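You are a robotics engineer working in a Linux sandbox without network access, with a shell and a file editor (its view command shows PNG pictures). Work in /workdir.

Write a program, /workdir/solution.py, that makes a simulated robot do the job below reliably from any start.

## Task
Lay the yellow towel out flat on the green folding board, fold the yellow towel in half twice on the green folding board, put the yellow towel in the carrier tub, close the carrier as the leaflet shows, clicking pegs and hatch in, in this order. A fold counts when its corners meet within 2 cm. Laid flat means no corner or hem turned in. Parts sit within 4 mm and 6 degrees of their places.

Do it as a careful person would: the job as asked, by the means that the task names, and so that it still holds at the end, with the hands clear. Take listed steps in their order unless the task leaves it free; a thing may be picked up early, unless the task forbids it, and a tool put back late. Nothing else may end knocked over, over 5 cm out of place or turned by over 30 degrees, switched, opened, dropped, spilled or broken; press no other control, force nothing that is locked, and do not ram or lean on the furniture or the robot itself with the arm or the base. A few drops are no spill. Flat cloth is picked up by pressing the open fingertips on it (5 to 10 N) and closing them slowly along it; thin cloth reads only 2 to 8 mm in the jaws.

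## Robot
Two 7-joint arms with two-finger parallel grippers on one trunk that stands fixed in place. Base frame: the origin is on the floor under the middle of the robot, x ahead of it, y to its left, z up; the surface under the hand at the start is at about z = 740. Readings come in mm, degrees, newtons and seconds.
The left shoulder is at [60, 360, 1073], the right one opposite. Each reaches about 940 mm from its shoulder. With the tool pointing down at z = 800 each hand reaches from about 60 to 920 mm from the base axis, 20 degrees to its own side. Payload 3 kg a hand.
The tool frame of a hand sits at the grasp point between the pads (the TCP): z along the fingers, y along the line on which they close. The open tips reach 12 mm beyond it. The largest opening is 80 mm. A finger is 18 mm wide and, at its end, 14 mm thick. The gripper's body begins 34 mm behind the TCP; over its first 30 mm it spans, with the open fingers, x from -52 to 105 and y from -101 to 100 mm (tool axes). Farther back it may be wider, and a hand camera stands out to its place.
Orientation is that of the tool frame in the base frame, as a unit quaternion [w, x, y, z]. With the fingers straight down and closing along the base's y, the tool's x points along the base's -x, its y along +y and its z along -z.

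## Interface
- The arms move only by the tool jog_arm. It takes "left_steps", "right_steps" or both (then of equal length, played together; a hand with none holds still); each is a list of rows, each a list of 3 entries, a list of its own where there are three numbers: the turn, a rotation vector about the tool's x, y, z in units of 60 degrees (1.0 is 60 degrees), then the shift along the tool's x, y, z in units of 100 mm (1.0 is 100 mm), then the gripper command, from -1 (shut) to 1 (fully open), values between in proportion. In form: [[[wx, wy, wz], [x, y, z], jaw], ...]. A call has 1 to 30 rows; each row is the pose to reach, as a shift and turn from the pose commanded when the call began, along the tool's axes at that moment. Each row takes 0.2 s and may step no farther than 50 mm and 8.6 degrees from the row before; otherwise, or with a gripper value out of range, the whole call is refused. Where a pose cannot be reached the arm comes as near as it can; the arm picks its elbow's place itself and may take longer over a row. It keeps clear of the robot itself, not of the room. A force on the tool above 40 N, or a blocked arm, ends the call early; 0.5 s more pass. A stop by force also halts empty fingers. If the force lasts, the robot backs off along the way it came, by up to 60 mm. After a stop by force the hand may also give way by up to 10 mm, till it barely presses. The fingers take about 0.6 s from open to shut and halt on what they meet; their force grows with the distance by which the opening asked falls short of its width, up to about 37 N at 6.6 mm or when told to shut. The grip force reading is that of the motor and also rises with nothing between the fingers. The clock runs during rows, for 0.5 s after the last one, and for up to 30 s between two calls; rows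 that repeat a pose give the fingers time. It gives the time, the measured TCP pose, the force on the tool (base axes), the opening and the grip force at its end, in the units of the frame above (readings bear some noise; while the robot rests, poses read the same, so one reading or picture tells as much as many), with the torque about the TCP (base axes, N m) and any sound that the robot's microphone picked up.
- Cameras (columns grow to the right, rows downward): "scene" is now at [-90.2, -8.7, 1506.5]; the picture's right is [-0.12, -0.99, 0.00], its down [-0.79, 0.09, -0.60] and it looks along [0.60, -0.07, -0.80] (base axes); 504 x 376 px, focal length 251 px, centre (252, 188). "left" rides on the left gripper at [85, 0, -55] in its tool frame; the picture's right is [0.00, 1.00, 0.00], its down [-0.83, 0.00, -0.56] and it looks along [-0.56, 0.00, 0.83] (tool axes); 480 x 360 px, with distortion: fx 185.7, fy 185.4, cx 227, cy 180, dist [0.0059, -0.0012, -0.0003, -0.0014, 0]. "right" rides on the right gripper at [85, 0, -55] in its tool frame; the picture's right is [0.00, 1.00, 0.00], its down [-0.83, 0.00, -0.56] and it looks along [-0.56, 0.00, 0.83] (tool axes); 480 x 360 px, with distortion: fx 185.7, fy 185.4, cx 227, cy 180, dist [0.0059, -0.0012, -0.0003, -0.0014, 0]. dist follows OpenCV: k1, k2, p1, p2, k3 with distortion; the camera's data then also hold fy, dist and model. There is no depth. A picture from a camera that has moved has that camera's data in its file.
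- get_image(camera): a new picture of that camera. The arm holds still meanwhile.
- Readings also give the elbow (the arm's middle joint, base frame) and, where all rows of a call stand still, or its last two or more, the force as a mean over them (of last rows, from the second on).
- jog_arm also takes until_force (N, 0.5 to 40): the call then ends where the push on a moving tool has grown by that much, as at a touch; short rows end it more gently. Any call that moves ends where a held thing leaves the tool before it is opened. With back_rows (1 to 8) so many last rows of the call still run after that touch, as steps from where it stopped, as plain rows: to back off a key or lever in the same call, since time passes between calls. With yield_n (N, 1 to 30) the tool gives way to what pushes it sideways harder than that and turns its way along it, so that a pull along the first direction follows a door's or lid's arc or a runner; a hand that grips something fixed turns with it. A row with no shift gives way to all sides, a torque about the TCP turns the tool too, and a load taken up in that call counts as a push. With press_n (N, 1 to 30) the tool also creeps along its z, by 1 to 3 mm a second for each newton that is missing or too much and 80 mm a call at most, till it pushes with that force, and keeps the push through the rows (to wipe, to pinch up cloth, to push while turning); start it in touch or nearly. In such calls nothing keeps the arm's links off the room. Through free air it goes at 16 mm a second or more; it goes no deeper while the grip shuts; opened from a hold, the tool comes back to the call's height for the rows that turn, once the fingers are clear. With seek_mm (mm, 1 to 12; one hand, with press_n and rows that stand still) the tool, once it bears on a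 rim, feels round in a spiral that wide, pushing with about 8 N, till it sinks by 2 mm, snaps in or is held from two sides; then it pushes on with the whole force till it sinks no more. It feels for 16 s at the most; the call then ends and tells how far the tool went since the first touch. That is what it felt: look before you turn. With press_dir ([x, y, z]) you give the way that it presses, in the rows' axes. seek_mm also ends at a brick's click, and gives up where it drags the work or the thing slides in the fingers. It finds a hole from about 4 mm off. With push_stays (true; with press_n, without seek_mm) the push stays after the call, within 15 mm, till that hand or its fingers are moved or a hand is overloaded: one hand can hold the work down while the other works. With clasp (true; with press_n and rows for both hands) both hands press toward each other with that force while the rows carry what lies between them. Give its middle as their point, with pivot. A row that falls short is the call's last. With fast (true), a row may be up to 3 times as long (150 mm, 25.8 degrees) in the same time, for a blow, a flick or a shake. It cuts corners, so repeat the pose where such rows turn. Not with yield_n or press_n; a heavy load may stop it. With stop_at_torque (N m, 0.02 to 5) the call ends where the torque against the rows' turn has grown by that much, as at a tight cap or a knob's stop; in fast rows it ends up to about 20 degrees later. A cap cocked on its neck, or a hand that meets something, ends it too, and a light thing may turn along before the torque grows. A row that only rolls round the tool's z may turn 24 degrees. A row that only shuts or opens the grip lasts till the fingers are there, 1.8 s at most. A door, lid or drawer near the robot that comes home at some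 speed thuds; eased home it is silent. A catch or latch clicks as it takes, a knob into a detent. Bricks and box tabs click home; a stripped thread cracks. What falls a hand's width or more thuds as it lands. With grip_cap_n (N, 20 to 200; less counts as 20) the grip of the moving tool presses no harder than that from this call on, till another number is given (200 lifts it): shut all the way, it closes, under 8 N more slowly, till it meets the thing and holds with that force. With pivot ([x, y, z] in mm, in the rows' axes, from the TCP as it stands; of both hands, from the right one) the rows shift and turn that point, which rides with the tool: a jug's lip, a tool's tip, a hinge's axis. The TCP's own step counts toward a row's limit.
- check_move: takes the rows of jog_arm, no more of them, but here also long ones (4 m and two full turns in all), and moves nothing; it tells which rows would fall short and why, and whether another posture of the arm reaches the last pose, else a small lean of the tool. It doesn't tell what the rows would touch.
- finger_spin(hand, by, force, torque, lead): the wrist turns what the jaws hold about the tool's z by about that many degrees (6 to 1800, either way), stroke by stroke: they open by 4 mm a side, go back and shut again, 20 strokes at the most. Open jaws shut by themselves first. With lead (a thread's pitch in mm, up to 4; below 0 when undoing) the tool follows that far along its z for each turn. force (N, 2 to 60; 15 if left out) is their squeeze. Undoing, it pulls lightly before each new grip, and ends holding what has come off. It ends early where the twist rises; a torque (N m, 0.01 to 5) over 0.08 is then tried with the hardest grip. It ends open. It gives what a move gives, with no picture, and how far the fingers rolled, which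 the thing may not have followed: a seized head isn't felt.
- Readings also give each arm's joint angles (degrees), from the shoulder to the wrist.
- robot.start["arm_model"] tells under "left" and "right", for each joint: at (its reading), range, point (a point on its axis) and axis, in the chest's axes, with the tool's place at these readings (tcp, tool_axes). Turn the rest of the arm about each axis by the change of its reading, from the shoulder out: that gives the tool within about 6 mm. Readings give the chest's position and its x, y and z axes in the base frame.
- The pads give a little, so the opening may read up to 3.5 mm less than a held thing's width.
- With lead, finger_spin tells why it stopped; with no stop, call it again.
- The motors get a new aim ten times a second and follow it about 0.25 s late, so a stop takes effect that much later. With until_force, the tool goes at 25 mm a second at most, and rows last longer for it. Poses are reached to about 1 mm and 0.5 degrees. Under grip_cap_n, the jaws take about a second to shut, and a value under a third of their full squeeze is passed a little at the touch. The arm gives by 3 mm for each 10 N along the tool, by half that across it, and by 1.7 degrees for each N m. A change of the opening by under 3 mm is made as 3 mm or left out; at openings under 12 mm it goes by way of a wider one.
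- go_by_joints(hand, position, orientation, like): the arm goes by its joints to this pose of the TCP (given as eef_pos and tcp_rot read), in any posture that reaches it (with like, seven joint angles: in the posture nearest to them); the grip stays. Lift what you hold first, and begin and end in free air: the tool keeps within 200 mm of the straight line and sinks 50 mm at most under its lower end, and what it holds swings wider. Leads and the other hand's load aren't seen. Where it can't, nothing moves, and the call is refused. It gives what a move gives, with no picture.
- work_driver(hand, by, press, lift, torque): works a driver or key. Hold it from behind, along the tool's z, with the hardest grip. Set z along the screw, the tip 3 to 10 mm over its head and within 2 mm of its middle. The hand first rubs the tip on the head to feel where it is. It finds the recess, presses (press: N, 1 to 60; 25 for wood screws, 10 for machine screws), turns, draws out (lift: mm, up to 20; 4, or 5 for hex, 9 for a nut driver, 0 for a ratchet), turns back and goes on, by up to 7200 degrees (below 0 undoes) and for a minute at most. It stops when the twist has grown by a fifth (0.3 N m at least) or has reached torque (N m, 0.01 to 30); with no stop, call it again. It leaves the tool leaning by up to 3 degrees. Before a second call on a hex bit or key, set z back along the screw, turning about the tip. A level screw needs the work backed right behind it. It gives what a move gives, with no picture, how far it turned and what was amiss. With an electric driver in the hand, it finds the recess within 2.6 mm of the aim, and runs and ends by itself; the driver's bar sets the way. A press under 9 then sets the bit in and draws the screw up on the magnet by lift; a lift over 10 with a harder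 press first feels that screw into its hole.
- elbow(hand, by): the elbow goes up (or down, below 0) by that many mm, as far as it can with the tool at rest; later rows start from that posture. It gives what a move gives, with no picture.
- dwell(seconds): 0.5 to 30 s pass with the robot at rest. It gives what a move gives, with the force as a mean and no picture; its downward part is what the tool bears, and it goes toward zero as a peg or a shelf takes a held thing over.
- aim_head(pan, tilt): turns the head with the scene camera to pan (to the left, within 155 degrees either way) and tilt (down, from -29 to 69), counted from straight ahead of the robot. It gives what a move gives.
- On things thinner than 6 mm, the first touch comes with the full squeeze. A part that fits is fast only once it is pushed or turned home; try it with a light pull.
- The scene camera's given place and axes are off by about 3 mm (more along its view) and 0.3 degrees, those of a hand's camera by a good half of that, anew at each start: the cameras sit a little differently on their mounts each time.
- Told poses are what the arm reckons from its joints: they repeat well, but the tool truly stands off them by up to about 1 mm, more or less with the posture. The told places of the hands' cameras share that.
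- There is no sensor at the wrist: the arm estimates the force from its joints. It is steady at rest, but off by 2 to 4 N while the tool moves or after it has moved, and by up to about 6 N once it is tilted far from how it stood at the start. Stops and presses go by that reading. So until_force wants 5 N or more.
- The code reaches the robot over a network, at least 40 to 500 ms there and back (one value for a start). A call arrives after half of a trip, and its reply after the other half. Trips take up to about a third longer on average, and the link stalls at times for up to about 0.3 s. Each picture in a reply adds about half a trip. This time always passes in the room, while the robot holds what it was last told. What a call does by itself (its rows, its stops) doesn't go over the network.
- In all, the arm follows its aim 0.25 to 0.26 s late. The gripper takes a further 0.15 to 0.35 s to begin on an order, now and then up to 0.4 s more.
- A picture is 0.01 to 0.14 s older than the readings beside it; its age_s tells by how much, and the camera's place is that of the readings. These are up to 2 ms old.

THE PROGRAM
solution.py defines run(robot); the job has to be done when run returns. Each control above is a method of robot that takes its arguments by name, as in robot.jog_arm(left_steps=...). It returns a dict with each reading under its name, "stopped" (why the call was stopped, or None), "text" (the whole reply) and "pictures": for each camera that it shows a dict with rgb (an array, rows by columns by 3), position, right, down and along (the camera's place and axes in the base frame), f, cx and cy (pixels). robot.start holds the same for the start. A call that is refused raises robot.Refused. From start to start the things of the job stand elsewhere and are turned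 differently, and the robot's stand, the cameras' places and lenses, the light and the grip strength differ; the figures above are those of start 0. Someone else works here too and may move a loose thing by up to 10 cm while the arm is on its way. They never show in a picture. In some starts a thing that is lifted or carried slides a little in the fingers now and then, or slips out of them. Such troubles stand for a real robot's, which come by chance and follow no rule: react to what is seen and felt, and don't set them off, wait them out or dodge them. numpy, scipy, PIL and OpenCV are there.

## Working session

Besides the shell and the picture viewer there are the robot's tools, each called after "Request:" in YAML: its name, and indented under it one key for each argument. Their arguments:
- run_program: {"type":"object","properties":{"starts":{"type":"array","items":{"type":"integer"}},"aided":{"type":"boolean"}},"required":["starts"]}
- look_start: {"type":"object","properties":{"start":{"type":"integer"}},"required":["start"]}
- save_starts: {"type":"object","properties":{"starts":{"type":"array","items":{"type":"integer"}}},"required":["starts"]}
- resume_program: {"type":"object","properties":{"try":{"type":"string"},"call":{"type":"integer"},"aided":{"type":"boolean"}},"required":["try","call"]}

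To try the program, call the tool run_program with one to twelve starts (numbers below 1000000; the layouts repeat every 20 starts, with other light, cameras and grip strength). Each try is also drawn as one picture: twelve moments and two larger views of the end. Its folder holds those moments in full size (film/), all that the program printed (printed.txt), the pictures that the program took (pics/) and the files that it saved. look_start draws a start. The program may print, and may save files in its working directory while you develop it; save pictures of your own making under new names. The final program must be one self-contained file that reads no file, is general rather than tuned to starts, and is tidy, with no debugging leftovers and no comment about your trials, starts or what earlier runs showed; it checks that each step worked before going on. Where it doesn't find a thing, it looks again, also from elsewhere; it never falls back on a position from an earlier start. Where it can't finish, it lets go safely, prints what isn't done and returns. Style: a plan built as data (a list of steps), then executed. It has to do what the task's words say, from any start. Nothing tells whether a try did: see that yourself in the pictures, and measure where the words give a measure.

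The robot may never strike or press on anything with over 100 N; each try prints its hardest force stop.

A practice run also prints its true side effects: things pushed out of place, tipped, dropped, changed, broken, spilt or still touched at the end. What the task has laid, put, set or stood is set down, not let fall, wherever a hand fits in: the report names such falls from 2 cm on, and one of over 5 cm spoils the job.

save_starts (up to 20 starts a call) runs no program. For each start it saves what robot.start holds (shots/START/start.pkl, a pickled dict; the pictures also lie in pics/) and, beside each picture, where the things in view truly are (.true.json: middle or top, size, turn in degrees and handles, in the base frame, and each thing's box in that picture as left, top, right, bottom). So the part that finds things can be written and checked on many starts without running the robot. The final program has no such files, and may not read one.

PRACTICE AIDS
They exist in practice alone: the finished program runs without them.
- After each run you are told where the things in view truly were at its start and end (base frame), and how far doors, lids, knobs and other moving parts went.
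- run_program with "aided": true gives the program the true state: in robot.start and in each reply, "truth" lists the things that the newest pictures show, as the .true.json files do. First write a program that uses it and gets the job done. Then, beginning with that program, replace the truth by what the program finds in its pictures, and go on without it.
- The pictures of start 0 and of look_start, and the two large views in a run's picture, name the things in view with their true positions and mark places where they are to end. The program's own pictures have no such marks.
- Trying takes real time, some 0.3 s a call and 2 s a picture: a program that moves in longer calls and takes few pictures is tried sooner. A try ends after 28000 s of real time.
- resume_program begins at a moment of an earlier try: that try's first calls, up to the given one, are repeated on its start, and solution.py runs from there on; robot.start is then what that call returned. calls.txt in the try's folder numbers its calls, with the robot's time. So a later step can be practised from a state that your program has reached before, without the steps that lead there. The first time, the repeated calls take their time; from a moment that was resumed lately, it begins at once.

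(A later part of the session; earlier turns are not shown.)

```bash
cd /workdir; cat dev/p6_towel.py
```

```text
# ---------------------------------------------------------------- the towel

LONG, WIDE, LAYER = 356.0, 258.0, 3.7
STRIPE, STRIPE_PITCH = 16.0, 60.0
WHITE_HEM, YELLOW_HEM = -5.0, 7.0
OVERHANGS, UPPER_LEFT = (15.0, 7.0), 13.0
BITE, WIDE_BITE, ALL_LAYERS = 64.0, 76.0, 10.5
GRASP = 54.0

End = collections.namedtuple('End', 'corner ahead inside')


def tip(points, direction):
    """The corner of a patch that juts out farthest in a direction."""
    depths = points @ direction
    return points[depths > depths.max() - 4].mean(0) + 2.5 * direction


class Outline:
    """The towel from above. Sides: near, right, far, left; corner i begins side i, counter-clockwise."""

    def __init__(self, picture, name, base, z, spin=0):
        """name and base are the name and the frame of the dark thing on which the towel lies, turned by spin."""
        steps = np.arange(-320.0, 320.0)
        local = lattice(steps, steps, [z - base[2, 3]]).reshape(len(steps), len(steps), 3)
        grid = carry(base, local)
        ground = picture.colour('green' if name == 'board' else 'blue')
        ground, yellow, red, warmth = (picture.sample(layer, grid) for layer in
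                                       (ground, picture.colour('yellow'), picture.rgb[..., 0], picture.chroma @ [1, -1]))
        ground = (ground > 0.6) & (np.abs(local[..., :2]) < np.add(SHAPES[name][0][1][:2], 20)).all(-1)
        ground, core = (cv2.morphologyEx(mask.astype(np.uint8), cv2.MORPH_OPEN, np.ones((4, 4)))
                        for mask in (ground, yellow > 0.62))
        if min(core.sum(), ground.sum()) < 4000:
            raise Trouble(f'the towel is not to be seen on the {name}')
        ground = cv2.erode(cv2.fillConvexPoly(ground, cv2.convexHull(cv2.findNonZero(ground)), 1), np.ones((5, 5)))
        red = np.nan_to_num(red)
        red *= cv2.blur(core.astype(np.float32), (91, 91)) / (cv2.blur(red * core, (91, 91)) + 1e-3)
        beside = (cv2.dilate(core, np.ones((53, 1))) > 0) & (warmth > 0.09) & (np.abs(yellow - 0.36) > 0.09)
        cloth = (core > 0) | (red > 0.68) & (beside | (ground > 0))
        cloth = cv2.morphologyEx(cloth.astype(np.uint8), cv2.MORPH_OPEN, np.ones((3, 7)))
        _, labels = cv2.connectedComponents(cv2.morphologyEx(cloth, cv2.MORPH_CLOSE, np.ones((9, 7))))
        mask = (labels == np.bincount(labels[core > 0]).argmax()).astype(np.uint8)
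        rim = tuple(max(cv2.findContours(mask, cv2.RETR_EXTERNAL, cv2.CHAIN_APPROX_NONE)[0], key=len)[:, 0, ::-1].T)
        self.eye = picture.position
        self.points, self.yellow, self.rim = grid[mask > 0], core[mask > 0] > 0, grid[rim]
        self.hidden = (cv2.dilate(np.isnan(yellow).astype(np.uint8), np.ones((7, 7)))[rim] > 0).mean()
        shade = cv2.morphologyEx(cv2.blur(red, (5, 5)), cv2.MORPH_BLACKHAT, np.ones((1, 31)))
        shade = np.clip(shade - 0.08, 1e-6, None) * cv2.erode(mask, np.ones((15, 15)))
        self.ridge = np.tensordot(shade, grid, 2) / max(shade.sum(), 1e-9)
        yaw = heading(base[:, 0]) + spin
        yaw += wrap(cv2.minAreaRect(self.rim[:, :2].astype(np.float32))[2] - yaw, 90)
        self.normals = np.array([toward(yaw + 180 + 90 * side) for side in range(4)])
        self.ahead, self.left = self.normals[2:]
        self.diagonals = unit(self.normals + np.roll(self.normals, 1, 0))
        self.corners = np.array([tip(self.points, diagonal) for diagonal in self.diagonals])
        self.blunt = (self.points @ self.diagonals.T > (self.corners * self.diagonals).sum(1) - 20).sum(0) / 400
        self.centre = at_height((self.rim @ self.normals.T).max(0) @ self.normals / 2, z)

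    def lengths(self):
        return np.linalg.norm(np.roll(self.corners, -1, 0) - self.corners, axis=1)

    def folds(self):
        """How often the towel is folded, by its size; 0 also where it is in disorder."""
        fits = [np.abs(self.lengths() - np.tile([LONG / folds, WIDE / 2], 2)).max() < 45 for folds in (1, 2)]
        return fits.index(True) + 1 if any(fits) else 0

    def along(self, side, share):
        return self.corners[side] * (1 - share) + self.corners[(side + 1) % 4] * share

    def raised(self, points, z):
        """Where points truly are if they lie at that height."""
        return self.eye + (points - self.eye) * (z - self.eye[2]) / (self.centre[2] - self.eye[2])

    def flap(self):
        """For a corner that is turned in: where it lies and where it belongs. None if there is none."""
        corner = self.blunt.argmax()
        neighbour, way = self.corners[3 - corner], self.normals[0 if corner < 2 else 2]
        offsets = self.rim - neighbour
        side = offsets[(np.abs(offsets @ way - 55) < 35) & (np.abs(offsets @ self.left) < 25)]
        slope = np.polyfit(side @ way, side @ self.left, 1)[0] if len(side) > 30 else 0
        proper = neighbour + WIDE * unit(way + slope * self.left)
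        distances = np.linalg.norm(self.raised(self.rim, BOARD_TOP + 11) - proper, axis=1)
        if self.blunt[corner] < 1.7 or distances.min() < 22:
            return None
        inward = unit(self.rim[distances < distances.min() + 6].mean(0) - proper)
        return proper + (2 * distances.min() - 14) * inward, proper

    def misplacement(self, side):
        """How the two corners of a side would have to move to make a true rectangle with the opposite side."""
        ends, across = self.corners[[side, side - 3]], self.corners[[side - 1, side - 2]]
        return across + (WIDE, LONG)[side % 2] * np.cross(unit(across[1] - across[0]), Z) - ends

    def end(self, end, hem, z):
        """The top layer at the left (0) or right (1) near corner, by its stripes; hem is where its first one begins.

        Gives its corner, and how far that lies ahead of and inside the layer under it.
        """
        out = self.normals[3 - 2 * end]
        depths, inside = self.points @ self.ahead, (self.corners[end] - self.points) @ out

        def matches(edge, chosen, depth):
            behind = depths[chosen] - edge
            return ((behind - hem) % STRIPE_PITCH < STRIPE) != self.yellow[chosen], (behind > 1) & (behind < depth)

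        strip, near = (inside > 20) & (inside < 38), inside < 38
        edge = max(depths[strip].min() + np.arange(-6, 40, 0.5),
                   key=lambda edge: np.logical_and(*matches(edge, strip, 90)).sum())
        agree, band = matches(edge, near, 33)
        columns = np.histogram(inside[near][agree & band], np.arange(-12, 39, 2))[0]
        top = 38 - 2 * np.interp(columns / 64, (0.7 if hem == YELLOW_HEM else 0.5, 0.85), (0, 1)).sum()
        outer = 38 - band.sum() / 32
        corner = self.corners[end] + (edge - self.corners[end] @ self.ahead) * self.ahead - top * out
        corner, shown = self.raised(corner, z), edge - np.percentile(depths[near & self.yellow], 0.5) + 4
        widths = np.histogram(depths[near] - edge, np.arange(0, 62, 2))[0] / 2
        notches = np.convolve(widths, [0.5, 0.5, 0, -0.5, -0.5], 'valid')
        if end and shown <= 0 and notches.max() > 4 and notches.argmax() > 1:
            return End(corner, -2.0 * notches.argmax() - 4, notches.max() + 3)
        hidden = 0.0 if depths[strip].max() - edge < WIDE / 2 + 10 else -26.0
        return End(corner, shown if shown > 0 else hidden, (self.corners[end] - corner) @ out - outer)

    def crease_ends(self):
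        """After two folds, the far left corners: the upper half is yellow there, the lower one white."""
        depths, outs = self.points @ self.ahead, self.points @ self.left
        far = np.percentile(depths[(outs > outs.max() - 70) & self.yellow], 99.5)
        upper = min(outs[self.yellow & (np.abs(far - back - depths) < 1.5)].max() for back in range(6, 30, 3))
        sliver = outs > upper + 4
        lower = outs[depths > far - 25].max()
        corners = ((far + 3, upper, 34), (np.percentile(depths[sliver], 99.5) if lower > upper + 8 else far - 3, lower, 13))
        return [self.raised(at_height(depth * self.ahead + out * self.left, self.centre[2]), BOARD_TOP + height)
                for depth, out, height in corners]


def arc(start, end, height, count):
    return [start + (end - start) * (1 - np.cos(angle)) / 2 + height * np.sin(angle) * Z
            for angle in np.linspace(0, np.pi, count + 1)[1:]]


def lay(start, way, drop, count):
    """Points along which hanging cloth is drawn out as it is lowered."""
    return [start + way * (share + np.sin(share * np.pi / 2)) / 2 - drop * share * Z
            for share in np.linspace(0, 1, count + 1)[1:]]


class Towel:
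    """Smoothing, folding and stowing the towel."""

    def __init__(self, hands, eyes):
        self.hands, self.eyes, self.things = hands, eyes, hands.things
        self.place = self.shape = self.ends = self.aim = None
        self.bite = BITE

    def look(self, layers, base='board'):
        """The outline from straight above, with nothing of it behind the fingers."""
        z = (BOARD_TOP if base == 'board' else TABLE + 4) + LAYER * layers
        for attempt in range(3):
            place, self.place = self.things[base][:3, 3] if self.place is None else self.place, None
            height = {1: 290, 2: 220, 4: 200}[layers] + 40 * attempt
            views = []
            for lean in (16, 23, 30):
                rotation = tool(0, lean - CAMERA_LEAN)
                eye = at_height(place, z + height) - 1.3 * height * np.tan(np.radians(lean - 14)) * X
                views.append(frame(eye - rotation @ CAMERA_AT, rotation))
            hand, number, angles = self.hands.choose(HANDS, [[view] for view in views], OPEN, np.arange(3) / 3)
            self.hands.travel(hand, views[number], angles, OPEN)
            picture = self.eyes.take(hand)
            self.eyes.find(picture, base)
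            shape = self.shape = Outline(picture, base, self.things[base], z)
            self.place = shape.centre
            log('SHAPE', shape.corners[:, :2].round().astype(int), 'len', shape.lengths().round().astype(int), 'blunt', shape.blunt, 'hid', shape.hidden * 100, 'area', len(shape.points) / 1000)
            self.eyes.robot.towel()
            if shape.hidden < 0.02:
                return shape
        raise Trouble('the towel cannot be seen whole')

    def postures(self, hands, points, closing, opening, **options):
        """Choose the hand and how it faces for work along some points, with the jaws closing that way (or any)."""
        yaws = range(-135, 181, 45) if closing is None else heading(closing) + np.array([-90, 90])
        choices = lattice(yaws, (0, -12, 12, -24, 24))
        turns = [tool(yaw, lean) for yaw, lean in choices]
        courses = [[frame(point, rotation) for point in [points[0] + 45 * Z, *points]] for rotation in turns]
        hand, number, angles = self.hands.choose(hands, courses, opening, np.abs(choices[:, 1]) / 8)
        self.hands.travel(hand, courses[number][0], angles, opening, **options)
        return hand, turns[number]

    def press(self, poses, force):
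        """Put the open fingertips on the cloth."""
        if self.hands.through({hand: [shifted(pose, 4 * Z)] for hand, pose in poses.items()}, step=14):
            raise Trouble('something is in the way above the towel')
        self.hands.follow({hand: [(self.hands.pose(hand), self.hands.grip[hand])] * 6 for hand in poses}, press_n=force)

    def gather(self, paths, force):
        """Shut the jaws along the cloth; a stop on the way only means that the cloth gave."""
        for _ in range(5):
            if not self.hands.follow(paths, press_n=force):
                return
            widest = max(self.hands.opening(hand) for hand in paths)
            for hand, path in paths.items():
                path = [row for row in path if row[1] < widest - 1] or path[-3:]
                paths[hand] = [(shifted(pose, (self.hands.pose(hand) - path[0][0])[2, 3] * Z), opening)
                               for pose, opening in path]

    def pinch(self, poses, force):
        self.press(poses, force)
        openings = [*np.arange(self.hands.grip[next(iter(poses))] - 3.5, 0, -3.5), 0, 0, 0, 0]
        self.gather({hand: [(self.hands.pose(hand), opening) for opening in openings] for hand in poses}, force)

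    def check_hold(self, hands, least):
        if any(self.hands.opening(hand) < least for hand in hands):
            raise Trouble('the towel is not in the jaws')

    def sweep(self, ways):
        """Carry cloth through points, one row for each."""
        stopped = self.hands.follow({hand: [(frame(point, rotation), 0) for point in points]
                                     for hand, (points, rotation) in ways.items()})
        if stopped:
            raise Trouble(f'with the towel, the hand was {stopped}')

    def let_go(self, hands, openings, away=0.0):
        self.hands.jaws(hands, *openings)
        self.hands.through({hand: [shifted(self.hands.pose(hand), away + rise * Z) for rise in (30, 70)]
                            for hand in hands}, step=15)

    def drag(self, ways, opening, layers):
        """Slide the top layer under the fingertips; each way is a start, a shift and how the jaws lie."""
        poses, shifts = {}, {}
        for hands, (start, shift, closing) in ways.items():
            start = at_height(start, BOARD_TOP + layers * LAYER + TIP)
            hand, rotation = self.postures(hands, [start, start + shift], closing, opening, alone=len(ways) == 1)
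            poses[hand], shifts[hand] = frame(start, rotation), shift
        self.press(poses, 6)
        self.hands.through({hand: [shifted(self.hands.pose(hand), shifts[hand])] for hand in poses}, step=5, press_n=6)
        self.hands.through({hand: [shifted(self.hands.pose(hand), 45 * Z)] for hand in poses}, step=15)

    def pull(self, shape, side, shift):
        """Drag a side by its middle; the first part of the way only takes up slack."""
        out = shape.normals[side]
        log('PULL', side, shift)
        self.drag({HANDS: (shape.along(side, 0.5) - 14 * out, shift + 5 * out, np.cross(Z, out))}, OPEN, 1)

    def turn_out(self, point, proper):
        """Pinch a corner that is turned in and lay it in its place."""
        out = unit(proper - point)
        start = at_height(point + 12.5 * out, BOARD_TOP + 2 * LAYER + TIP)
        way = proper - point - 33 * out
        log('FLAP', point, proper)
        hand, rotation = self.postures(HANDS, [start, start + way + 10 * Z], out, 34)
        self.pinch({hand: frame(start, rotation)}, 6)
        start = self.hands.pose(hand)[:3, 3]
        if self.hands.opening(hand) > 1.2:
            rises = ((0, 25), (0.5, 55), (1, 10))
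            self.hands.through({hand: [frame(start + share * way + rise * Z, rotation) for share, rise in rises]}, step=15)
        self.let_go([hand], [40] * 4, 10 * out)

    def iron(self, shape, corner):
        """Stroke a corner outward just above the cloth, and press out the kink that the pinch has left."""
        out = shape.diagonals[corner]
        start, end = (at_height(shape.corners[corner] - inset * out, BOARD_TOP + LAYER + TIP + 2) for inset in (50, 15))
< truncated lines 260-269 >
...d: (shape.ridge - shape.centre) @ shape.normals[end])
        if short[side - 2] > 18:
            return self.pull(shape, end, min(shape.misplacement(end), key=np.linalg.norm))
        end = max((side - 1) % 4, (side + 1) % 4, key=lambda end: self.lag(shape, side, end))
        corner = end if end == (side + 1) % 4 else side
        log('CORNER', corner, end, short[side])
        self.drag({HANDS: (shape.corners[corner] - 36 * shape.diagonals[corner],
                           short[side] * shape.normals[end], None)}, 8, 1)

    def lag(self, shape, side, end):
        """How far the corner between a side and an end lags behind the rest of that end."""
        corner = end if end == (side + 1) % 4 else side
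        return np.percentile(shape.rim @ shape.normals[end], 96) - shape.corners[corner] @ shape.normals[end]

    def lay_flat(self):
        pinched = set()
        for _ in range(12):
            shape = self.look(1)
            if shape.folds():
                return
            if len(shape.points) < 0.55 * LONG * WIDE:
                raise Trouble('the towel lies in a heap')
            flap, short = shape.flap(), np.array([LONG, WIDE, LONG, WIDE]) - shape.lengths()
            local = carry(np.linalg.inv(self.things['board']), shape.corners)[:, :2]
            room = np.array(SHAPES['board'][0][1][:2])
            inward = np.clip(-room - local.min(0), 0, None) - np.clip(local.max(0) - room, 0, None)
            if flap:
                self.turn_out(*flap)
                pinched.add(shape.blunt.argmax())
            elif pinched:
                self.iron(shape, pinched.pop())
            elif short.max() > 9:
                self.smooth(shape, short)
            elif np.abs(inward).max() > 10:
                shift = self.things['board'][:3, :2] @ inward
                self.pull(shape, (shape.normals @ shift).argmax(), shift)
            else:
                return
        raise Trouble('the towel does not come to lie flat')

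    def end_poses(self, edge, inward, rotation, layers, wide, most):
        """The closing of a grasp over an edge: the inner finger pins the stack, the outer one shoves from the board."""
        thick, side = layers * LAYER + 0.2, np.sign(rotation[:, 1] @ inward)
        inner = at_height(edge + (wide - 9) * inward, BOARD_TOP + thick)
        rows = []
        for opening in [*np.arange(wide, 0, -3.5), 0, 0, 0]:
            gap = max(opening, 16 + 2 * layers)
            rolled = turn(np.cross(inward, Z), min(most, np.degrees(np.arcsin(thick / (gap + 14))))) @ rotation
            rows.append((frame(inner - rolled @ [0, side * gap / 2, TIP], rolled), opening))
        return rows

    def take_edge(self, hands, edge, inward, layers, wide, most, sequels):
        """Grasp all layers at an edge; sequels gives, for a way of facing, the courses that the hand may take next."""
        choices = []
        for lean, side in lattice((0, -8, 8), (-90, 90)):
            rotation = tool(heading(inward) + side, lean)
            rows = self.end_poses(edge, inward, rotation, layers, wide, most)
            grasp = [shifted(rows[at][0], lift * Z) for at, lift in ((0, 50), (0, 4), (-1, 4))]
            choices += [([*grasp, *sequel], abs(lean) / 5, rows, rotation) for sequel in sequels(rotation)]
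        courses, prices, _, _ = zip(*choices)
        hand, number, angles = self.hands.choose(hands, courses, 40, np.array(prices))
        course, _, rows, rotation = choices[number]
        self.hands.travel(hand, course[0], angles, wide)
        self.press({hand: rows[0][0]}, 7)
        sunk = (self.hands.pose(hand) - rows[0][0])[2, 3] * Z
        self.gather({hand: [(shifted(pose, sunk), opening) for pose, opening in rows[1:]]}, 7)
        self.check_hold([hand], 1.5 * layers)
        return hand, rotation, course[3:]

    def fold_once(self):
        """Lift the towel by its long middle line with both hands, and lay the two hanging halves down together."""
        shape = self.shape
        if shape.folds():
            return
        board, ahead, left = self.things['board'], shape.ahead, shape.left
        points = {LEFT: shape.along(3, 0.5) - 28 * left, RIGHT: shape.along(1, 0.5) + 28 * left}
        points = {hand: at_height(point, BOARD_TOP + LAYER + TIP) for hand, point in points.items()}
        move = at_height(carry(board, [np.clip(550 - board[0, 3], 40, 100), 24, 0]) - shape.centre, 0)
        turns = {hand: self.postures([hand], [point, point + move + 6 * Z], ahead, 44, alone=False)[1]
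                 for hand, point in points.items()}
        self.pinch({hand: frame(point, turns[hand]) for hand, point in points.items()}, 7)
        self.check_hold(HANDS, 3)
        ways = {}
        for hand, point in points.items():
            start = self.hands.pose(hand)[:3, 3]
            top = at_height(point + move - 138 * ahead + 1.5 * SIDE[hand] * left, BOARD_TOP + TIP + 142)
            touched = top + 35 * ahead - 29 * Z
            ways[hand] = ([*np.linspace(start, start + 142 * Z, 8)[1:], *np.linspace(start + 142 * Z, top, 7)[1:],
                           *np.linspace(top, touched, 5)[1:], *lay(touched, 110 * ahead, 103, 14)], turns[hand])
        self.sweep(ways)
        self.let_go(HANDS, (12, 24, 36, 36, 36))
        self.place = shape.centre + move - WIDE / 4 * ahead

    def even_up(self):
        """Slide the corners of the upper layer onto those of the lower one.

        The upper layer will be the inner one of the next fold and come out too long; half of that is shared out now.
        """
        for attempt in range(7):
            shape = self.look(2)
            if not shape.folds():
                raise Trouble('the towel has not been folded')
            if shape.folds() == 2:
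                return
            ends = self.ends = [shape.end(end, WHITE_HEM, BOARD_TOP + z) for end, z in enumerate((18, 9.5))]
            log('LAYERS', *[x for end in ends for x in (end.corner[:2], end.ahead, end.inside)])
            aheads = [-end.ahead if abs(end.ahead) > 9 + attempt else 0 if attempt or end.ahead > 0 else overhang
                      for end, overhang in zip(ends, OVERHANGS)]
            across = 0 if abs(ends[1].ahead) > 14 else UPPER_LEFT - ends[1].inside
            if abs(across) < 3 + attempt and not any(aheads):
                return
            self.drag({(hand,): (end.corner + 30 * shape.ahead - 26 * SIDE[hand] * shape.left,
                                 1.08 * (across * shape.left + ahead * shape.ahead), shape.ahead)
                       for hand, end, ahead in zip(HANDS, ends, aheads)}, 16, 2)
        raise Trouble('the corners of the first fold do not meet')

    def right_edge(self):
        """Where the once-folded towel is taken for the second fold."""
        corner = self.ends[1].corner - self.ends[1].inside * self.shape.left
        return corner + GRASP * unit(at_height(self.shape.corners[2] - corner, 0))

    def in_the_way(self):
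        """The things that the hand would meet when it takes the right end."""
        if self.shape.folds() == 2:
            return []
        rows = self.end_poses(self.right_edge(), self.shape.left, tool(heading(self.shape.ahead)), 2, 60, 13)
        balls = posed(hand_balls(40), [pose for pose, _ in rows])
        return [name for name, pose in self.things.items() if name != 'board'
                and clearance(balls, [box(pose, *corners) for corners in SHAPES[kind_of(name)]]).min() < 8]

    def fold_twice(self):
        """Take both layers at the right end, and lay that end on the left one."""
        if self.shape.folds() == 2:
            return
        hands, (left, right), edge = self.hands, self.ends, self.right_edge()
        inward = unit(at_height(left.corner - right.corner, 0))
        ahead = np.cross(inward, Z)
        self.aim = left.corner - left.ahead / 2 * ahead - 2 * inward
        goal = at_height(self.aim + (GRASP - 5) * ahead - 55 * inward, BOARD_TOP + 36)
        log('AIM', left.corner[:2], left.ahead, self.aim[:2])
        hand, rotation, _ = self.take_edge([RIGHT], edge, inward, 2, 60, 13, lambda rotation: [[frame(goal, rotation)]])
        start = hands.pose(hand)[:3, 3] + 18 * Z + 14 * inward
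        hands.move(hand, frame(start, rotation), step=5)
        self.check_hold([hand], 5)
        self.sweep({hand: (arc(start, goal, 108, 24), rotation)})
        self.let_go([hand], (20, 35, 45, 45, 45))
        self.place = self.aim + WIDE / 4 * ahead - LONG / 4 * inward

    def match_corners(self):
        """See that both corners of the upper half lie on those under them, and slide them there if they do not."""
        for attempt in range(6):
            shape = self.look(4)
            if shape.folds() != 2:
                raise Trouble('the towel has not been folded twice')
            upper, lower = shape.crease_ends()
            top = shape.end(0, YELLOW_HEM, BOARD_TOP + 22)
            short, miss = at_height(lower - upper, 0), at_height(self.aim - top.corner, 0)
            moved_whole = np.linalg.norm(miss) > 35 and np.linalg.norm(short) < 15
            log('TOP', *top, 'miss', miss, 'crease', upper, short)
            spare = np.clip(-miss @ shape.left, 0, 6)
            miss += spare * shape.left
            if np.linalg.norm(short) > 18 + 1.5 * attempt and spare < 3 and attempt < 3:
                shift = short - np.clip(short @ shape.ahead, -3, 6) * shape.ahead - 9 * shape.left
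                self.drag({HANDS: (upper - 23 * shape.ahead - 34 * shape.left, shift, shape.left)}, 8, 5)
            elif np.linalg.norm(miss) > 7 + attempt and not moved_whole:
                start = top.corner + 40 * shape.ahead - 36 * shape.left
                self.drag({HANDS: (start, miss + 2 * unit(miss), shape.ahead)}, 16, 4)
            else:
                return
        raise Trouble('the corners of the second fold do not meet')

    def stow(self):
        """Take all layers near their open corner, and draw the hanging towel out on the floor of the tub."""
        hands, tub = self.hands, self.eyes.look('tub')
        shape = self.look(4)
        inward, edge = shape.ahead, shape.along(0, 0.28)
        edge = edge + ((shape.rim - edge)[np.abs((shape.rim - edge) @ shape.left) < 12] @ inward).min() * inward
        edge = shape.raised(edge, BOARD_TOP + 12)
        held = at_height(edge + (self.bite - 18) * inward, TABLE + 37)
        hang = ((shape.corners - held) @ inward).max() + 8
        lifted = held + 0.5 * hang * inward + (hang + 90) * Z

        def sequels(rotation):
            for spin in (-90, 90):
                quarter = turn(Z, heading(tub[:, 0]) + spin - heading(inward))
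                middle = tub[:3, 3] + quarter @ shape.left * (shape.left @ (held - shape.centre) - 10)
                end = at_height(middle - 21 * quarter @ inward, held[2])
                top = at_height(middle + 69 * quarter @ inward, TABLE + TIP + 22 + hang)
                yield [frame(lifted, rotation), frame(top + 60 * Z, quarter @ rotation), frame(end + 50 * Z, quarter @ rotation)]

        hand, rotation, course = self.take_edge(HANDS, edge, inward, 4, self.bite, 20, sequels)
        if hands.opening(hand) < ALL_LAYERS and self.bite < WIDE_BITE:
            self.bite = WIDE_BITE
            raise Trouble('a layer is missing from the jaws')
        lifted, top, end = (shifted(pose, -lift * Z) for pose, lift in zip(course, (0, 60, 50)))
        log('STOW', hang, top[:3, 3], end[:3, 3], hand, hands.opening(hand)); self.snap(hand, 'shut')
        start = hands.pose(hand)[:3, 3]
        hands.move(hand, *(frame(start + (lifted[:3, 3] - start) * [along, along, up], rotation)
                           for along, up in ((0.05, 0.13), (0.43, 0.4), (0.8, 0.65), (1, 1))), step=12, within=15)
        self.check_hold([hand], 5)
        hands.move(hand, shifted(top, 60 * Z), step=20, hold=3, within=15)
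        change = self.eyes.shift_of('tub')
        log('SHIFT', change[:2, 3])
        top, end = change @ top, change @ end
        hands.move(hand, shifted(top, 60 * Z), top, step=12, within=15)
        first, last = top[:3, 3], end[:3, 3]
        touched = first + 0.25 * at_height(last - first, 0) - 0.2 * hang * Z
        points = [*np.linspace(first, touched, 6)[1:], *lay(touched, at_height(last - touched, 0), (touched - last)[2], 14)]
        self.sweep({hand: (points, end[:3, :3])})
        self.snap(hand, 'laid')
        self.spread(hand, unit(at_height(last - first, 0)))
        self.snap(hand, 'free')
        self.place = self.things['tub'][:3, 3]

    def spread(self, hand, out):
        """Open the jaws with the inner finger holding the stack down, so that the gathered edges fall outward."""
        hands = self.hands
        hands.jaws([hand], *[0] * 6, press_n=5)
        pose, shut = hands.pose(hand), hands.opening(hand)
        openings = [*np.linspace(shut + 4, 55, 10), 55, 55, 55]
        hands.follow({hand: [(shifted(pose, out * (opening - shut) / 2), opening) for opening in openings]}, press_n=5)
        self.let_go([hand], [55])

    def snap(self, hand, tag):
        self.eyes.robot.get_image(camera=hand); log('SNAP', tag); self.eyes.robot.towel()

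    def tuck_in(self):
        """See that nothing of the towel lies on the rim of the tub, and push in what does."""
        *half, rim = SHAPES['tub'][0][1]
        inside = np.array([half[0] - 8, half[1] - 8, rim])
        for _ in range(4):
            shape = self.look(4, 'tub')
            tub = self.things['tub']
            local = carry(np.linalg.inv(tub), shape.raised(shape.points[shape.yellow], TABLE + rim))
            over = (local - np.clip(local, -inside, inside)) * [1, 1, 0]
            depths = np.linalg.norm(over, axis=1)
            log('INTUB', np.abs(local[:, :2]).max(0))
            if (depths > 0).sum() < 60:
                return
            if (depths > 0).mean() > 0.5:
                break
            out, middle = tub[:3, :3] @ unit(over.mean(0)), carry(tub, local[depths > 0].mean(0)) + (TIP + 5) * Z
            start, end = middle + (depths.max() + 16) * out, middle - (depths.max() / 2 + 36) * out
            hand, rotation = self.postures(HANDS, [start, end], np.cross(Z, out), 16)
            self.hands.through({hand: [frame(start, rotation), frame(end, rotation)]}, step=8, until_force=8)
            self.hands.through({hand: [shifted(self.hands.pose(hand), 45 * Z)]}, step=15)
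        raise Trouble('the towel does not lie in the tub')

    def release(self):
        """Lower what cloth a hand still holds, and open it."""
        hands = self.hands
        shut = [hand for hand in hands.free() if hands.grip[hand] < 10]
        holding = [hand for hand in shut if hands.opening(hand) > 1.2]
        if holding:
            hands.through({hand: [shifted(hands.pose(hand), min(BOARD_TOP + 36 - hands.pose(hand)[2, 3], 0) * Z)]
                           for hand in holding}, step=6, until_force=8)
        if shut:
            self.let_go(shut, (15, 30, 40, 40))
```

```bash
cd /workdir; cat dev/p7_parts.py dev/p8_plan.py
```

```text
# ---------------------------------------------------------------- handling the rigid parts

Grip = collections.namedtuple('Grip', 'pose width opening fits price')
Reach = collections.namedtuple('Reach', 'cost pose angles')
Move = collections.namedtuple('Move', 'cost hand grip take put origin goal')
NOWHERE = Reach(np.inf, None, None)

# Each part's place: the thing it goes into, its pose there, how deep it sinks in, and from what height on it has entered.
HOMES = {
    'cover': ('tub', frame([0, 0, SEAT]), 9.0, 4.5),
    'peg near': ('cover', frame([-146, 0, 17]), 18.0, 14.5),
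    'peg far': ('cover', frame([146, 0, 17]), 18.0, 14.5),
    'hatch': ('cover', frame([-80, 0, PLATE + 12.7]), 6.8, 3.3),
    'bottle': ('cover', frame([85, 0, PLATE + 32]), 11.0, 4.0),
}
CLICKING = ('peg', 'hatch')
REGRIP = 1.5


def grips(kind):
    """The ways to hold a part, as the tool in the part's frame; those for tight spots have a price."""
    if kind == 'cover':
        return [Grip(frame([0, 0, 102], tool(yaw, lean)), 14, 40, True, 0)
                for yaw in (-90, 90) for lean in (0, -15, 15, -30, 30)]
    leans = {'peg': (3, 6, 12, 20, 60, 75, 90, 105, 120, 135), 'hatch': (0, 15, 30),
             'bottle': (0, 20, 40, 55, 65, 75, 90, 105, 120)}[kind]
    width, ways = 2 * RADII[kind], []
    for lean in sorted({sign * lean for lean in leans for sign in (-1, 1)}):
        cosine, sine = abs(np.cos(np.radians(lean))), abs(np.sin(np.radians(lean)))
        end_on = abs(lean) <= 30
        along = 15 if kind == 'bottle' else (TIP * cosine + 9 * sine - 5.5) * end_on
        rise = max(TIP * sine + 9 * cosine + 1.5 - RADII[kind], 5 * (kind == 'peg' and end_on)) * (kind != 'hatch')
        shifts = (0, -15, -34) if kind == 'bottle' and abs(lean) > 50 else (0,)
        for shift, more in itertools.product(shifts, (0,) if end_on else (0, 3, 6.5)):
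            if rise + more < 7:
                pose = frame([-np.sign(lean) * (rise + more), 0, along + shift], tool(0, lean))
                ways += [Grip(pose, width, width + slack, kind != 'peg' or end_on, more / 6 - shift / 100 + price)
                         for slack, price in ((20, 0), (9, 0.5))]
    for side in (-90, 90):
        if kind == 'bottle':
            ways.append(Grip(frame([17, 0, -5.5], turn(X, side) @ tool(0, -90)), 75, OPEN, False, 3))
        if kind == 'peg':
            for skew, middle, width, price in ((0, -9, 35, 0.3), (20, -8, 35, 1), (-20, -8, 35, 1), (70, 0, 23, 1), (-70, 0, 23, 1)):
                ways += [Grip(frame([rise, 0, middle], turn(X, side + skew) @ tool(0, -90)), width, width + slack, False,
                              price + more) for rise in (3.5, 6) for slack, more in ((18, 0), (9, 0.5))]
    return ways


def outline_balls(kind):
    """A thing as points all over its boxes."""
    return np.vstack([lattice(*(np.linspace(a, b, int((b - a) / 40) + 2) for a, b in zip(low, high)), [0])
                      for low, high in SHAPES[kind]])


def hover(pose, share=1.0):
    """Where the hand waits and looks before it takes something, or a share of the way there."""
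    return shifted(pose, share * (65 * Z if pose[2, 2] < -0.85 else 28 * Z - 42 * pose[:3, 2]))


class Parts:
    """Taking, re-gripping and fitting the cover, the pegs, the hatch and the bottle."""

    def __init__(self, hands, eyes):
        self.hands, self.eyes, self.things = hands, eyes, hands.things
        self.held = None
        self.fitted = {}
        self.missed = collections.defaultdict(list)

    def home(self, name):
        base, pose, *_ = HOMES[name]
        return self.things[base] @ pose

    def rests(self, name):
        """Free places where a part can be set down to be gripped anew."""
        kind, board, cover = kind_of(name), self.things['board'], self.things['cover']
        if kind == 'cover':
            places = [board @ level(0, y, 16, yaw) for y in (40, -20) for yaw in range(0, 360, 45)]
        elif kind == 'hatch':
            places = [board @ frame([x, y, 16 + 19.5]) for x, y in ((0, 40), (0, -60))]
        else:
            places = [board @ lying(0, 20, 16 + RADII[kind], yaw) for yaw in range(0, 360, 30)]
        if kind == 'peg':
            places += [cover @ lying(x, side * 79, PLATE + 10, -90 * side) for x in (-37.5, 37.5, 100) for side in (-1, 1)]
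        return self.vacant(name, places, ('board', 'cover'))

    def vacant(self, name, places, floors):
        room = clearance(posed(outline_balls(kind_of(name)), places), self.hands.obstacles([name, *floors])[1:])
        return [place for place, free in zip(places, room) if free > 15]

    def reaches(self, name, places, ways):
        """The best way to each grip at each place, by hand, place and grip. The part lies at the first place."""
        hands, best = self.hands, collections.defaultdict(lambda: NOWHERE)
        groups = collections.defaultdict(list)
        spins = np.array([level(0, 0, 0, spin) for spin in ([0] if name == 'cover' else range(0, 360, 9))])
        for (where, place), (how, grip) in itertools.product(enumerate(places), enumerate(ways)):
            poses = place @ spins[::1 if abs(place[2, 2]) < 0.7 else 2] @ grip.pose
            usable = (np.abs(poses[:, 2, 1]) < (0.32 if where == 0 else 0.17)) & (poses[:, 2, 2] < 0.02)
            groups[grip.opening] += [(where, how, pose) for pose in poses[usable]]
        for opening, group in filter(lambda item: item[1], groups.items()):
            wheres, hows, poses = (np.array(column) for column in zip(*group))
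            balls = posed(hand_balls(opening, 2), poses)
            free = clearance(balls, hands.obstacles([name])) > 0.5
            if not free.any():
                continue
            wheres, hows, poses, balls = wheres[free], hows[free], poses[free], balls[free]
            risk = 1.0 * (clearance(balls, hands.obstacles([name], 3.5)) < 0.5)
            for missed in self.missed[name]:
                risk += 2 * (np.abs((poses[:, :3, 1:3] * missed[:3, 1:3]).sum(1)).min(1) > 0.93)
            prices = 0.3 * (1 + poses[:, 2, 2]) + 2 * np.abs(poses[:, 2, 1]) + risk * (wheres == 0)
            shares = [0.7 if np.allclose(place, self.home(name)) else 1.0 for place in places]
            courses = [[hover(pose, shares[where]), hover(pose, 0.35), pose] for where, pose in zip(wheres, poses)]
            for hand in HANDS:
                costs, angles = hands.rate(hand, courses, opening, [name])
                for where, how, pose, cost, posture in zip(wheres, hows, poses, costs + prices, angles):
                    if cost < best[hand, where, how].cost:
                        best[hand, where, how] = Reach(cost, pose, posture)
        return best

    def moves(self, name, places):
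        """A function that gives the best move of a part between two of the places, by their numbers."""
        ways = grips(kind_of(name))
        takes = self.reaches(name, places[:1], ways)
        costs = [min(takes[hand, 0, how].cost for hand in HANDS) + grip.price for how, grip in enumerate(ways)]
        ways = [grip for how, grip in enumerate(ways) if not grip.price or how in np.argsort(costs)[:8]]
        best = self.reaches(name, places, ways)

        def move(start, end, home=False):
            options = [Move(best[hand, start, how].cost + best[hand, end, how].cost + grip.price, hand, grip,
                            best[hand, start, how], best[hand, end, how], places[start], None if home else places[end])
                       for hand in HANDS for how, grip in enumerate(ways) if grip.fits or not home]
            return min(options, key=lambda option: option.cost)
        return move

    def plan(self, name):
        """The next move of a part: straight home if one grip serves both ends, else to a rest on the way."""
        places = [self.things[name], self.home(name), *self.rests(name)]
        move, rests = self.moves(name, places), range(2, len(places))
        onward = {rest: move(rest, 1, True).cost + REGRIP for rest in rests}
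        onward = {rest: min(onward[rest], *(move(rest, other).cost + REGRIP + onward[other] for other in rests))
                  for rest in rests}
        direct = move(0, 1, True)
        hides_home = name == 'cover' and places[0][2, 3] > BOARD_TOP + 10
        chains = [] if hides_home else [(direct.cost, direct)]
        chains += [(move(0, rest).cost + onward[rest], move(0, rest)) for rest in rests]
        cost, first = min(chains, key=lambda chain: chain[0], default=(np.inf, direct))
        log('PLAN', name, 'direct', direct.cost, 'best', cost, first.hand, first.goal[:3, 3] if first.goal is not None else 'home', *([] if not np.isfinite(cost) else ['take z', (first.take.pose[:3, 2] * 10).round().astype(int), first.take.cost, 'put z', (first.put.pose[:3, 2] * 10).round().astype(int), first.put.cost, 'w', first.grip.width, first.grip.opening]))
        if not np.isfinite(cost):
            raise Trouble(f'there is no way to take the {name} to its place')
        return first

    def put_aside(self, name, away):
        """Lift a thing and set it down a little farther that way."""
        places = self.vacant(name, [shifted(self.things[name], far * away + aside * np.cross(Z, away))
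                                    for far, aside in lattice((45, 70), (0, -30, 30))], ())
        move = self.moves(name, [self.things[name], *places])
        best = min((move(0, end + 1) for end in range(len(places))), key=lambda option: option.cost, default=NOWHERE)
        if not np.isfinite(best.cost):
            raise Trouble(f'there is no room to put the {name} aside')
        self.take(name, best)
        self.set_down(best.put, best.goal)
        self.missed[name].clear()

    def check_hold(self):
        name, move = self.held
        if not move.grip.width - 5 < self.hands.opening(move.hand) < move.grip.width + 3:
            raise Trouble(f'the {name} is not in the jaws as it should be')

    def sight(self, name, move):
        """Wait above a part and look at it; gives the tool pose that takes it, or None if it is not seen there."""
        before, planned = self.things[name], move.take.pose
        self.hands.travel(move.hand, hover(planned), move.take.angles, OPEN)
        picture = self.eyes.take(move.hand)
        if not self.eyes.find(picture, name):
            return None
        now, sight = self.things[name], unit(before[:3, 3] - picture.position)
        goal, shift = now @ np.linalg.inv(before) @ planned, (now - before)[:3, 3]
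        if sight[2] > -0.4:
            across = unit(np.cross(sight, Z))
            goal = shifted(planned, across * (across @ shift))
        elif name != 'cover' and now[2, 2] * before[2, 2] > 0.7:
            goal = shifted(planned, shift)
        log('CORR', name, goal[:3, 3] - planned[:3, 3], angle_between(goal, planned), LASTSCORE[0] * 100)
        return goal if np.linalg.norm((goal - planned)[:3, 3]) < 14 and angle_between(goal, planned) < 14 else None

    def take(self, name, move):
        """Grip and lift a part. If it is not seen from above its grip, a look from elsewhere must show it unmoved."""
        hands, hand, before = self.hands, move.hand, self.things[name]
        goal = self.sight(name, move)
        if goal is None:
            self.things[name] = before
            now, goal = self.eyes.look(name, [hand]), move.take.pose
            log('AGAIN', name, (now - before)[:3, 3])
            if np.linalg.norm((now - before)[:3, 3]) > 4 or now[:, 2] @ before[:, 2] < 0.98 or name == 'cover':
                raise Trouble(f'the {name} has moved')
            hands.travel(hand, hover(goal), move.take.angles)
        self.missed[name].append(goal)
        hands.move(hand, hover(goal), hold=2, opening=move.grip.opening)
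        hands.move(hand, hover(goal, 0.4), step=15, until_force=12)
        hands.move(hand, goal, step=5, until_force=10)
        hands.jaws([hand], *np.arange(move.grip.opening - 3.5, move.grip.width - 4, -3.5), 0)
        self.held = name, move._replace(take=move.take._replace(pose=goal), origin=self.things[name])
        self.check_hold()
        hands.load[hand] = posed(outline_balls(kind_of(name)), [np.linalg.inv(move.grip.pose)])[0]
        del self.things[name]
        hands.move(hand, shifted(goal, 12 * Z), shifted(goal, 45 * Z), step=8)
        self.check_hold()

    def carry_to(self, reach, height):
        """Bring what is held to that height above a tool pose."""
        hand, above = self.held[1].hand, shifted(reach.pose, height * Z)
        self.hands.travel(hand, above, self.hands.arms[hand].refine(above[None], reach.angles[None])[0][0])

    def let_go(self):
        hands, (_, move) = self.hands, self.held
        pose = hands.pose(move.hand)
        hands.jaws([move.hand], min(hands.opening(move.hand) + 5, OPEN), move.grip.opening)
        self.held, hands.load[move.hand] = None, NO_LOAD
        hands.through({move.hand: [hover(pose, 0.35), hover(pose, 0.7)]}, step=12)

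    def set_down(self, reach, place):
        name, move = self.held
        self.carry_to(reach, 40)
        if self.hands.opening(move.hand) > 3:
            self.hands.through({move.hand: [shifted(reach.pose, -0.5 * Z)]}, step=3, until_force=7)
            self.things[name] = place
        self.let_go()

    def put_back(self):
        """Set what is still held down where it was taken; if the grip failed or lost it, just open."""
        if self.held:
            move = self.held[1]
            if len(self.hands.load[move.hand]) and self.hands.opening(move.hand) > 3:
                self.hands.through({move.hand: [shifted(self.hands.pose(move.hand), 40 * Z)]}, step=8)
                self.set_down(move.take, move.origin)
            else:
                self.let_go()

    def push(self, hand, force, rows, **options):
        """Press straight down; tells if the arm could do so."""
        down = (-Z @ self.hands.pose(hand)[:3, :3]).tolist()
        stopped = self.hands.jaws([hand], *[0] * rows, press_n=force, press_dir=down, **options)
        log('PUSH', force, options, self.hands.pose(hand)[:3, 3])
        return not stopped and 'out of reach' not in self.hands.reading['text']

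    def push_till_snap(self, hand, *forces):
        for force in forces:
            if 'snap' in self.hands.heard or not self.push(hand, force, 8):
                break

    def line_up(self, reach, height):
        """Bring a held part above its hole, and look past it at the cover; gives the reach that leads in."""
        hands, (name, move) = self.hands, self.held
        for _ in range(3):
            self.carry_to(reach, height)
            self.check_hold()
            before, picture = self.things['cover'], self.eyes.take(move.hand)
            picture.seen &= ~picture.cover_up(carry(picture.hand, hands.load[move.hand][:, :3]), 6)
            self.eyes.find(picture, 'cover')
            if self.things['cover'][2, 3] != before[2, 3] or angle_between(self.things['cover'], before) > 45:
                self.things['cover'] = before
                log('LINE', name, 'unseen', LASTSCORE[0] * 100)
            aimed, reach = reach, reach._replace(pose=self.things['cover'] @ np.linalg.inv(before) @ reach.pose)
            log('LINE', name, (reach.pose - aimed.pose)[:3, 3], angle_between(reach.pose, aimed.pose), LASTSCORE[0] * 100)
            if span(reach.pose[:3, 3], aimed.pose[:3, 3]) < 7:
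                return reach
        raise Trouble(f'the hole for the {name} cannot be made out')

    def sink(self, reach):
        """Lower what is held into its place, feeling for the way if it lands on the rim; tells if it has clicked."""
        hands, (name, move) = self.hands, self.held
        *_, depth, entered = HOMES[name]
        if name == 'cover':
            self.carry_to(reach, depth + 22)
        else:
            reach = self.line_up(reach, depth + 22 + 17 * (name == 'bottle'))
        self.check_hold()
        hands.forget('snap')

        def lack():
            return (hands.pose(move.hand) - reach.pose)[2, 3]

        hands.through({move.hand: [shifted(reach.pose, rise * Z) for rise in (depth + 14, -7)]}, step=2, until_force=7)
        log('LACK', (hands.pose(move.hand) - reach.pose)[:3, 3], hands.force(move.hand), np.array(hands.reading[move.hand + '_wrist_torque']) * 100)
        if 1.5 < lack() < depth + 25:
            self.push_till_snap(move.hand, *((11, 17) if kind_of(name) in CLICKING else (9,)))
            log('LACK', (hands.pose(move.hand) - reach.pose)[:3, 3])
            if lack() > entered and 'snap' not in hands.heard:
                self.push(move.hand, 12, 2, seek_mm=7)
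                log('LACK seek', (hands.pose(move.hand) - reach.pose)[:3, 3])
        if not -5.5 < lack() < entered and 'snap' not in hands.heard:
            raise Trouble(f'the {name} does not go in')
        if kind_of(name) in CLICKING:
            self.push_till_snap(move.hand, 17, 24)
            log('LACK', (hands.pose(move.hand) - reach.pose)[:3, 3])
            found = frame(at_height(hands.pose(move.hand)[:3, 3], reach.pose[2, 3]), reach.pose[:3, :3])
            self.things['cover'] = shifted(self.things['cover'], (found - reach.pose)[:3, 3])
            self.fitted[name] = move.hand, reach._replace(pose=np.linalg.inv(self.things['cover']) @ found)
        clicked = 'snap' in hands.heard and lack() < 4
        self.things[name] = self.home(name)
        self.let_go()
        return clicked

    def press_home(self, name):
        """Push on a part's top with the shut fingertips; tells how far it then stands proud."""
        hands, (hand, reach) = self.hands, self.fitted[name]
        pose = self.things['cover'] @ reach.pose
        if span(hands.pose(hand)[:3, 3], pose[:3, 3]) > 30:
            hands.travel(hand, hover(pose, 0.7), reach.angles)
        top = self.home(name)[2, 3] + PROFILES[kind_of(name)][-1][0]
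        pose = frame(at_height(pose[:3, 3], top + np.abs(pose[2, :3]) @ [9, 0, TIP]), pose[:3, :3])
        hands.move(hand, shifted(pose, 28 * Z), opening=0, hold=4)
        hands.forget('snap')
        hands.through({hand: [shifted(pose, -2 * Z)]}, step=3, until_force=7)
        self.push_till_snap(hand, 14, 22, 30)
        lack = (hands.pose(hand) - pose)[2, 3]
        log('PROUD', name, lack)
        hands.through({hand: [shifted(pose, 30 * Z)]}, step=12)
        return lack

    def check_place(self, name):
        """See that a part lies where it belongs; the carrier may have shifted a little under it."""
        home = self.home(name)
        pose = self.eyes.look(name)
        log('CHECK', name, (pose - home)[:3, 3], LASTSCORE[0] * 100, self.hands.heard)
        if name == 'cover':
            fine = span(pose[:3, 3], home[:3, 3]) < 15 and abs((pose - home)[2, 3]) < 4 and angle_between(pose, home) < 6
        else:
            if span(pose[:3, 3], home[:3, 3]) > 4:
                self.eyes.look('cover')
            fine = np.linalg.norm((pose - self.home(name))[:3, 3]) < 5 and pose[2, 2] > 0.99
        if not fine:
            raise Trouble(f'the {name} is not in its place')

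    def insert(self, name):
        """Bring a part into its place, by way of rests where it has to be gripped anew; tells if it has clicked."""
        if name != 'cover':
            self.eyes.look('cover')
        for _ in range(5):
            self.eyes.look(name)
            move = self.plan(name)
            if move.goal is None and name == 'cover':
                self.eyes.look('tub', [move.hand])
                move = self.plan(name)
            self.take(name, move)
            if move.goal is None:
                return self.sink(move.put)
            self.set_down(move.put, move.goal)
            self.missed[name].clear()
        raise Trouble(f'the {name} never came to lie so that it could be fitted')

    def place(self, name):
        self.insert(name)
        self.check_place(name)

    def click_in(self, name):
        """A part that has clicked is never pulled out again, only pressed; so are the others if one came loose."""
        hands = self.hands
        if name in self.fitted or not self.insert(name):
            clicked, lack = 'snap' in hands.heard, self.press_home(name)
            clicked |= 'snap' in hands.heard
            if lack > (3.5 if clicked else 1.2):
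                if not clicked:
                    del self.fitted[name]
                raise Trouble(f'the {name} does not click in')
        if 'pop' in hands.heard:
            hands.forget('pop')
            for other in self.fitted:
                if self.press_home(other) > 3.5:
                    raise Trouble(f'the {other} has come loose')


# ---------------------------------------------------------------- the job

# back: how many steps earlier the work is taken up again after trouble.
Step = collections.namedtuple('Step', 'words worker action arguments back', defaults=((), 0))

PLAN = [
    Step('find the things', 'eyes', 'take_stock'),
    Step('lay the towel out flat on the board', 'towel', 'lay_flat'),
    Step('fold the towel in half', 'towel', 'fold_once', back=1),
    Step('bring the corners of the first fold together', 'towel', 'even_up', back=2),
    Step('make room for the second fold', 'job', 'make_room'),
    Step('fold the towel in half again', 'towel', 'fold_twice', back=2),
    Step('bring the corners of the second fold together', 'towel', 'match_corners', back=3),
    Step('put the towel in the tub', 'towel', 'stow'),
    Step('see that the towel lies in the tub', 'towel', 'tuck_in', back=1),
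    Step('set the cover on the tub', 'parts', 'place', ('cover',)),
    Step('click the near peg in', 'parts', 'click_in', ('peg near',)),
    Step('click the far peg in', 'parts', 'click_in', ('peg far',)),
    Step('click the hatch in', 'parts', 'click_in', ('hatch',)),
    Step('stand the bottle in the cover', 'parts', 'place', ('bottle',)),
    Step('take the hands away', 'job', 'retire'),
]
TRIES = 4


class Job:
    """Works through a plan, trying a step again after trouble."""

    def __init__(self, robot):
        self.hands = Hands(robot)
        self.eyes = Eyes(robot, self.hands)
        self.towel, self.parts, self.job = Towel(self.hands, self.eyes), Parts(self.hands, self.eyes), self

    def make_room(self):
        for _ in range(3):
            self.eyes.look('cover')
            movable = [name for name in self.towel.in_the_way() if name in HOMES]
            if not movable:
                return
            self.eyes.look(movable[0])
            self.parts.put_aside(movable[0], -self.towel.shape.left)

    def retire(self):
        for hand in HANDS:
            self.hands.park(hand)

    def attempt(self, action, *arguments):
        """Run an action; tells what went wrong, if anything did."""
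        try:
            action(*arguments)
        except Exception as setback:
            log('TROUBLE', repr(setback), '' if isinstance(setback, Trouble) else traceback.format_exc()[-600:])
            return str(setback) or repr(setback)
        return None

    def recover(self):
        """Set down what is held, and leave the hands open and off the things."""
        for action in (self.parts.put_back, self.towel.release, self.hands.lift_off):
            self.attempt(action)

    def execute(self, plan):
        """Gives the steps that are not done."""
        failures, number = collections.Counter(), 0
        while number < len(plan):
            step = plan[number]
            log('==', step.words, self.hands.robot.n)
            trouble = self.attempt(getattr(getattr(self, step.worker), step.action), *step.arguments)
            if trouble is None:
                number += 1
                continue
            print(f'Could not {step.words}: {trouble}.')
            self.recover()
            failures[number] += 1
            if failures[number] == TRIES:
                self.attempt(self.retire)
                break
            number -= step.back
        return plan[number:]


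def run(robot):
    left = Job(robot).execute(PLAN)
    print('Not done: ' + '; '.join(step.words for step in left) + '.' if left else 'The job is done.')
```

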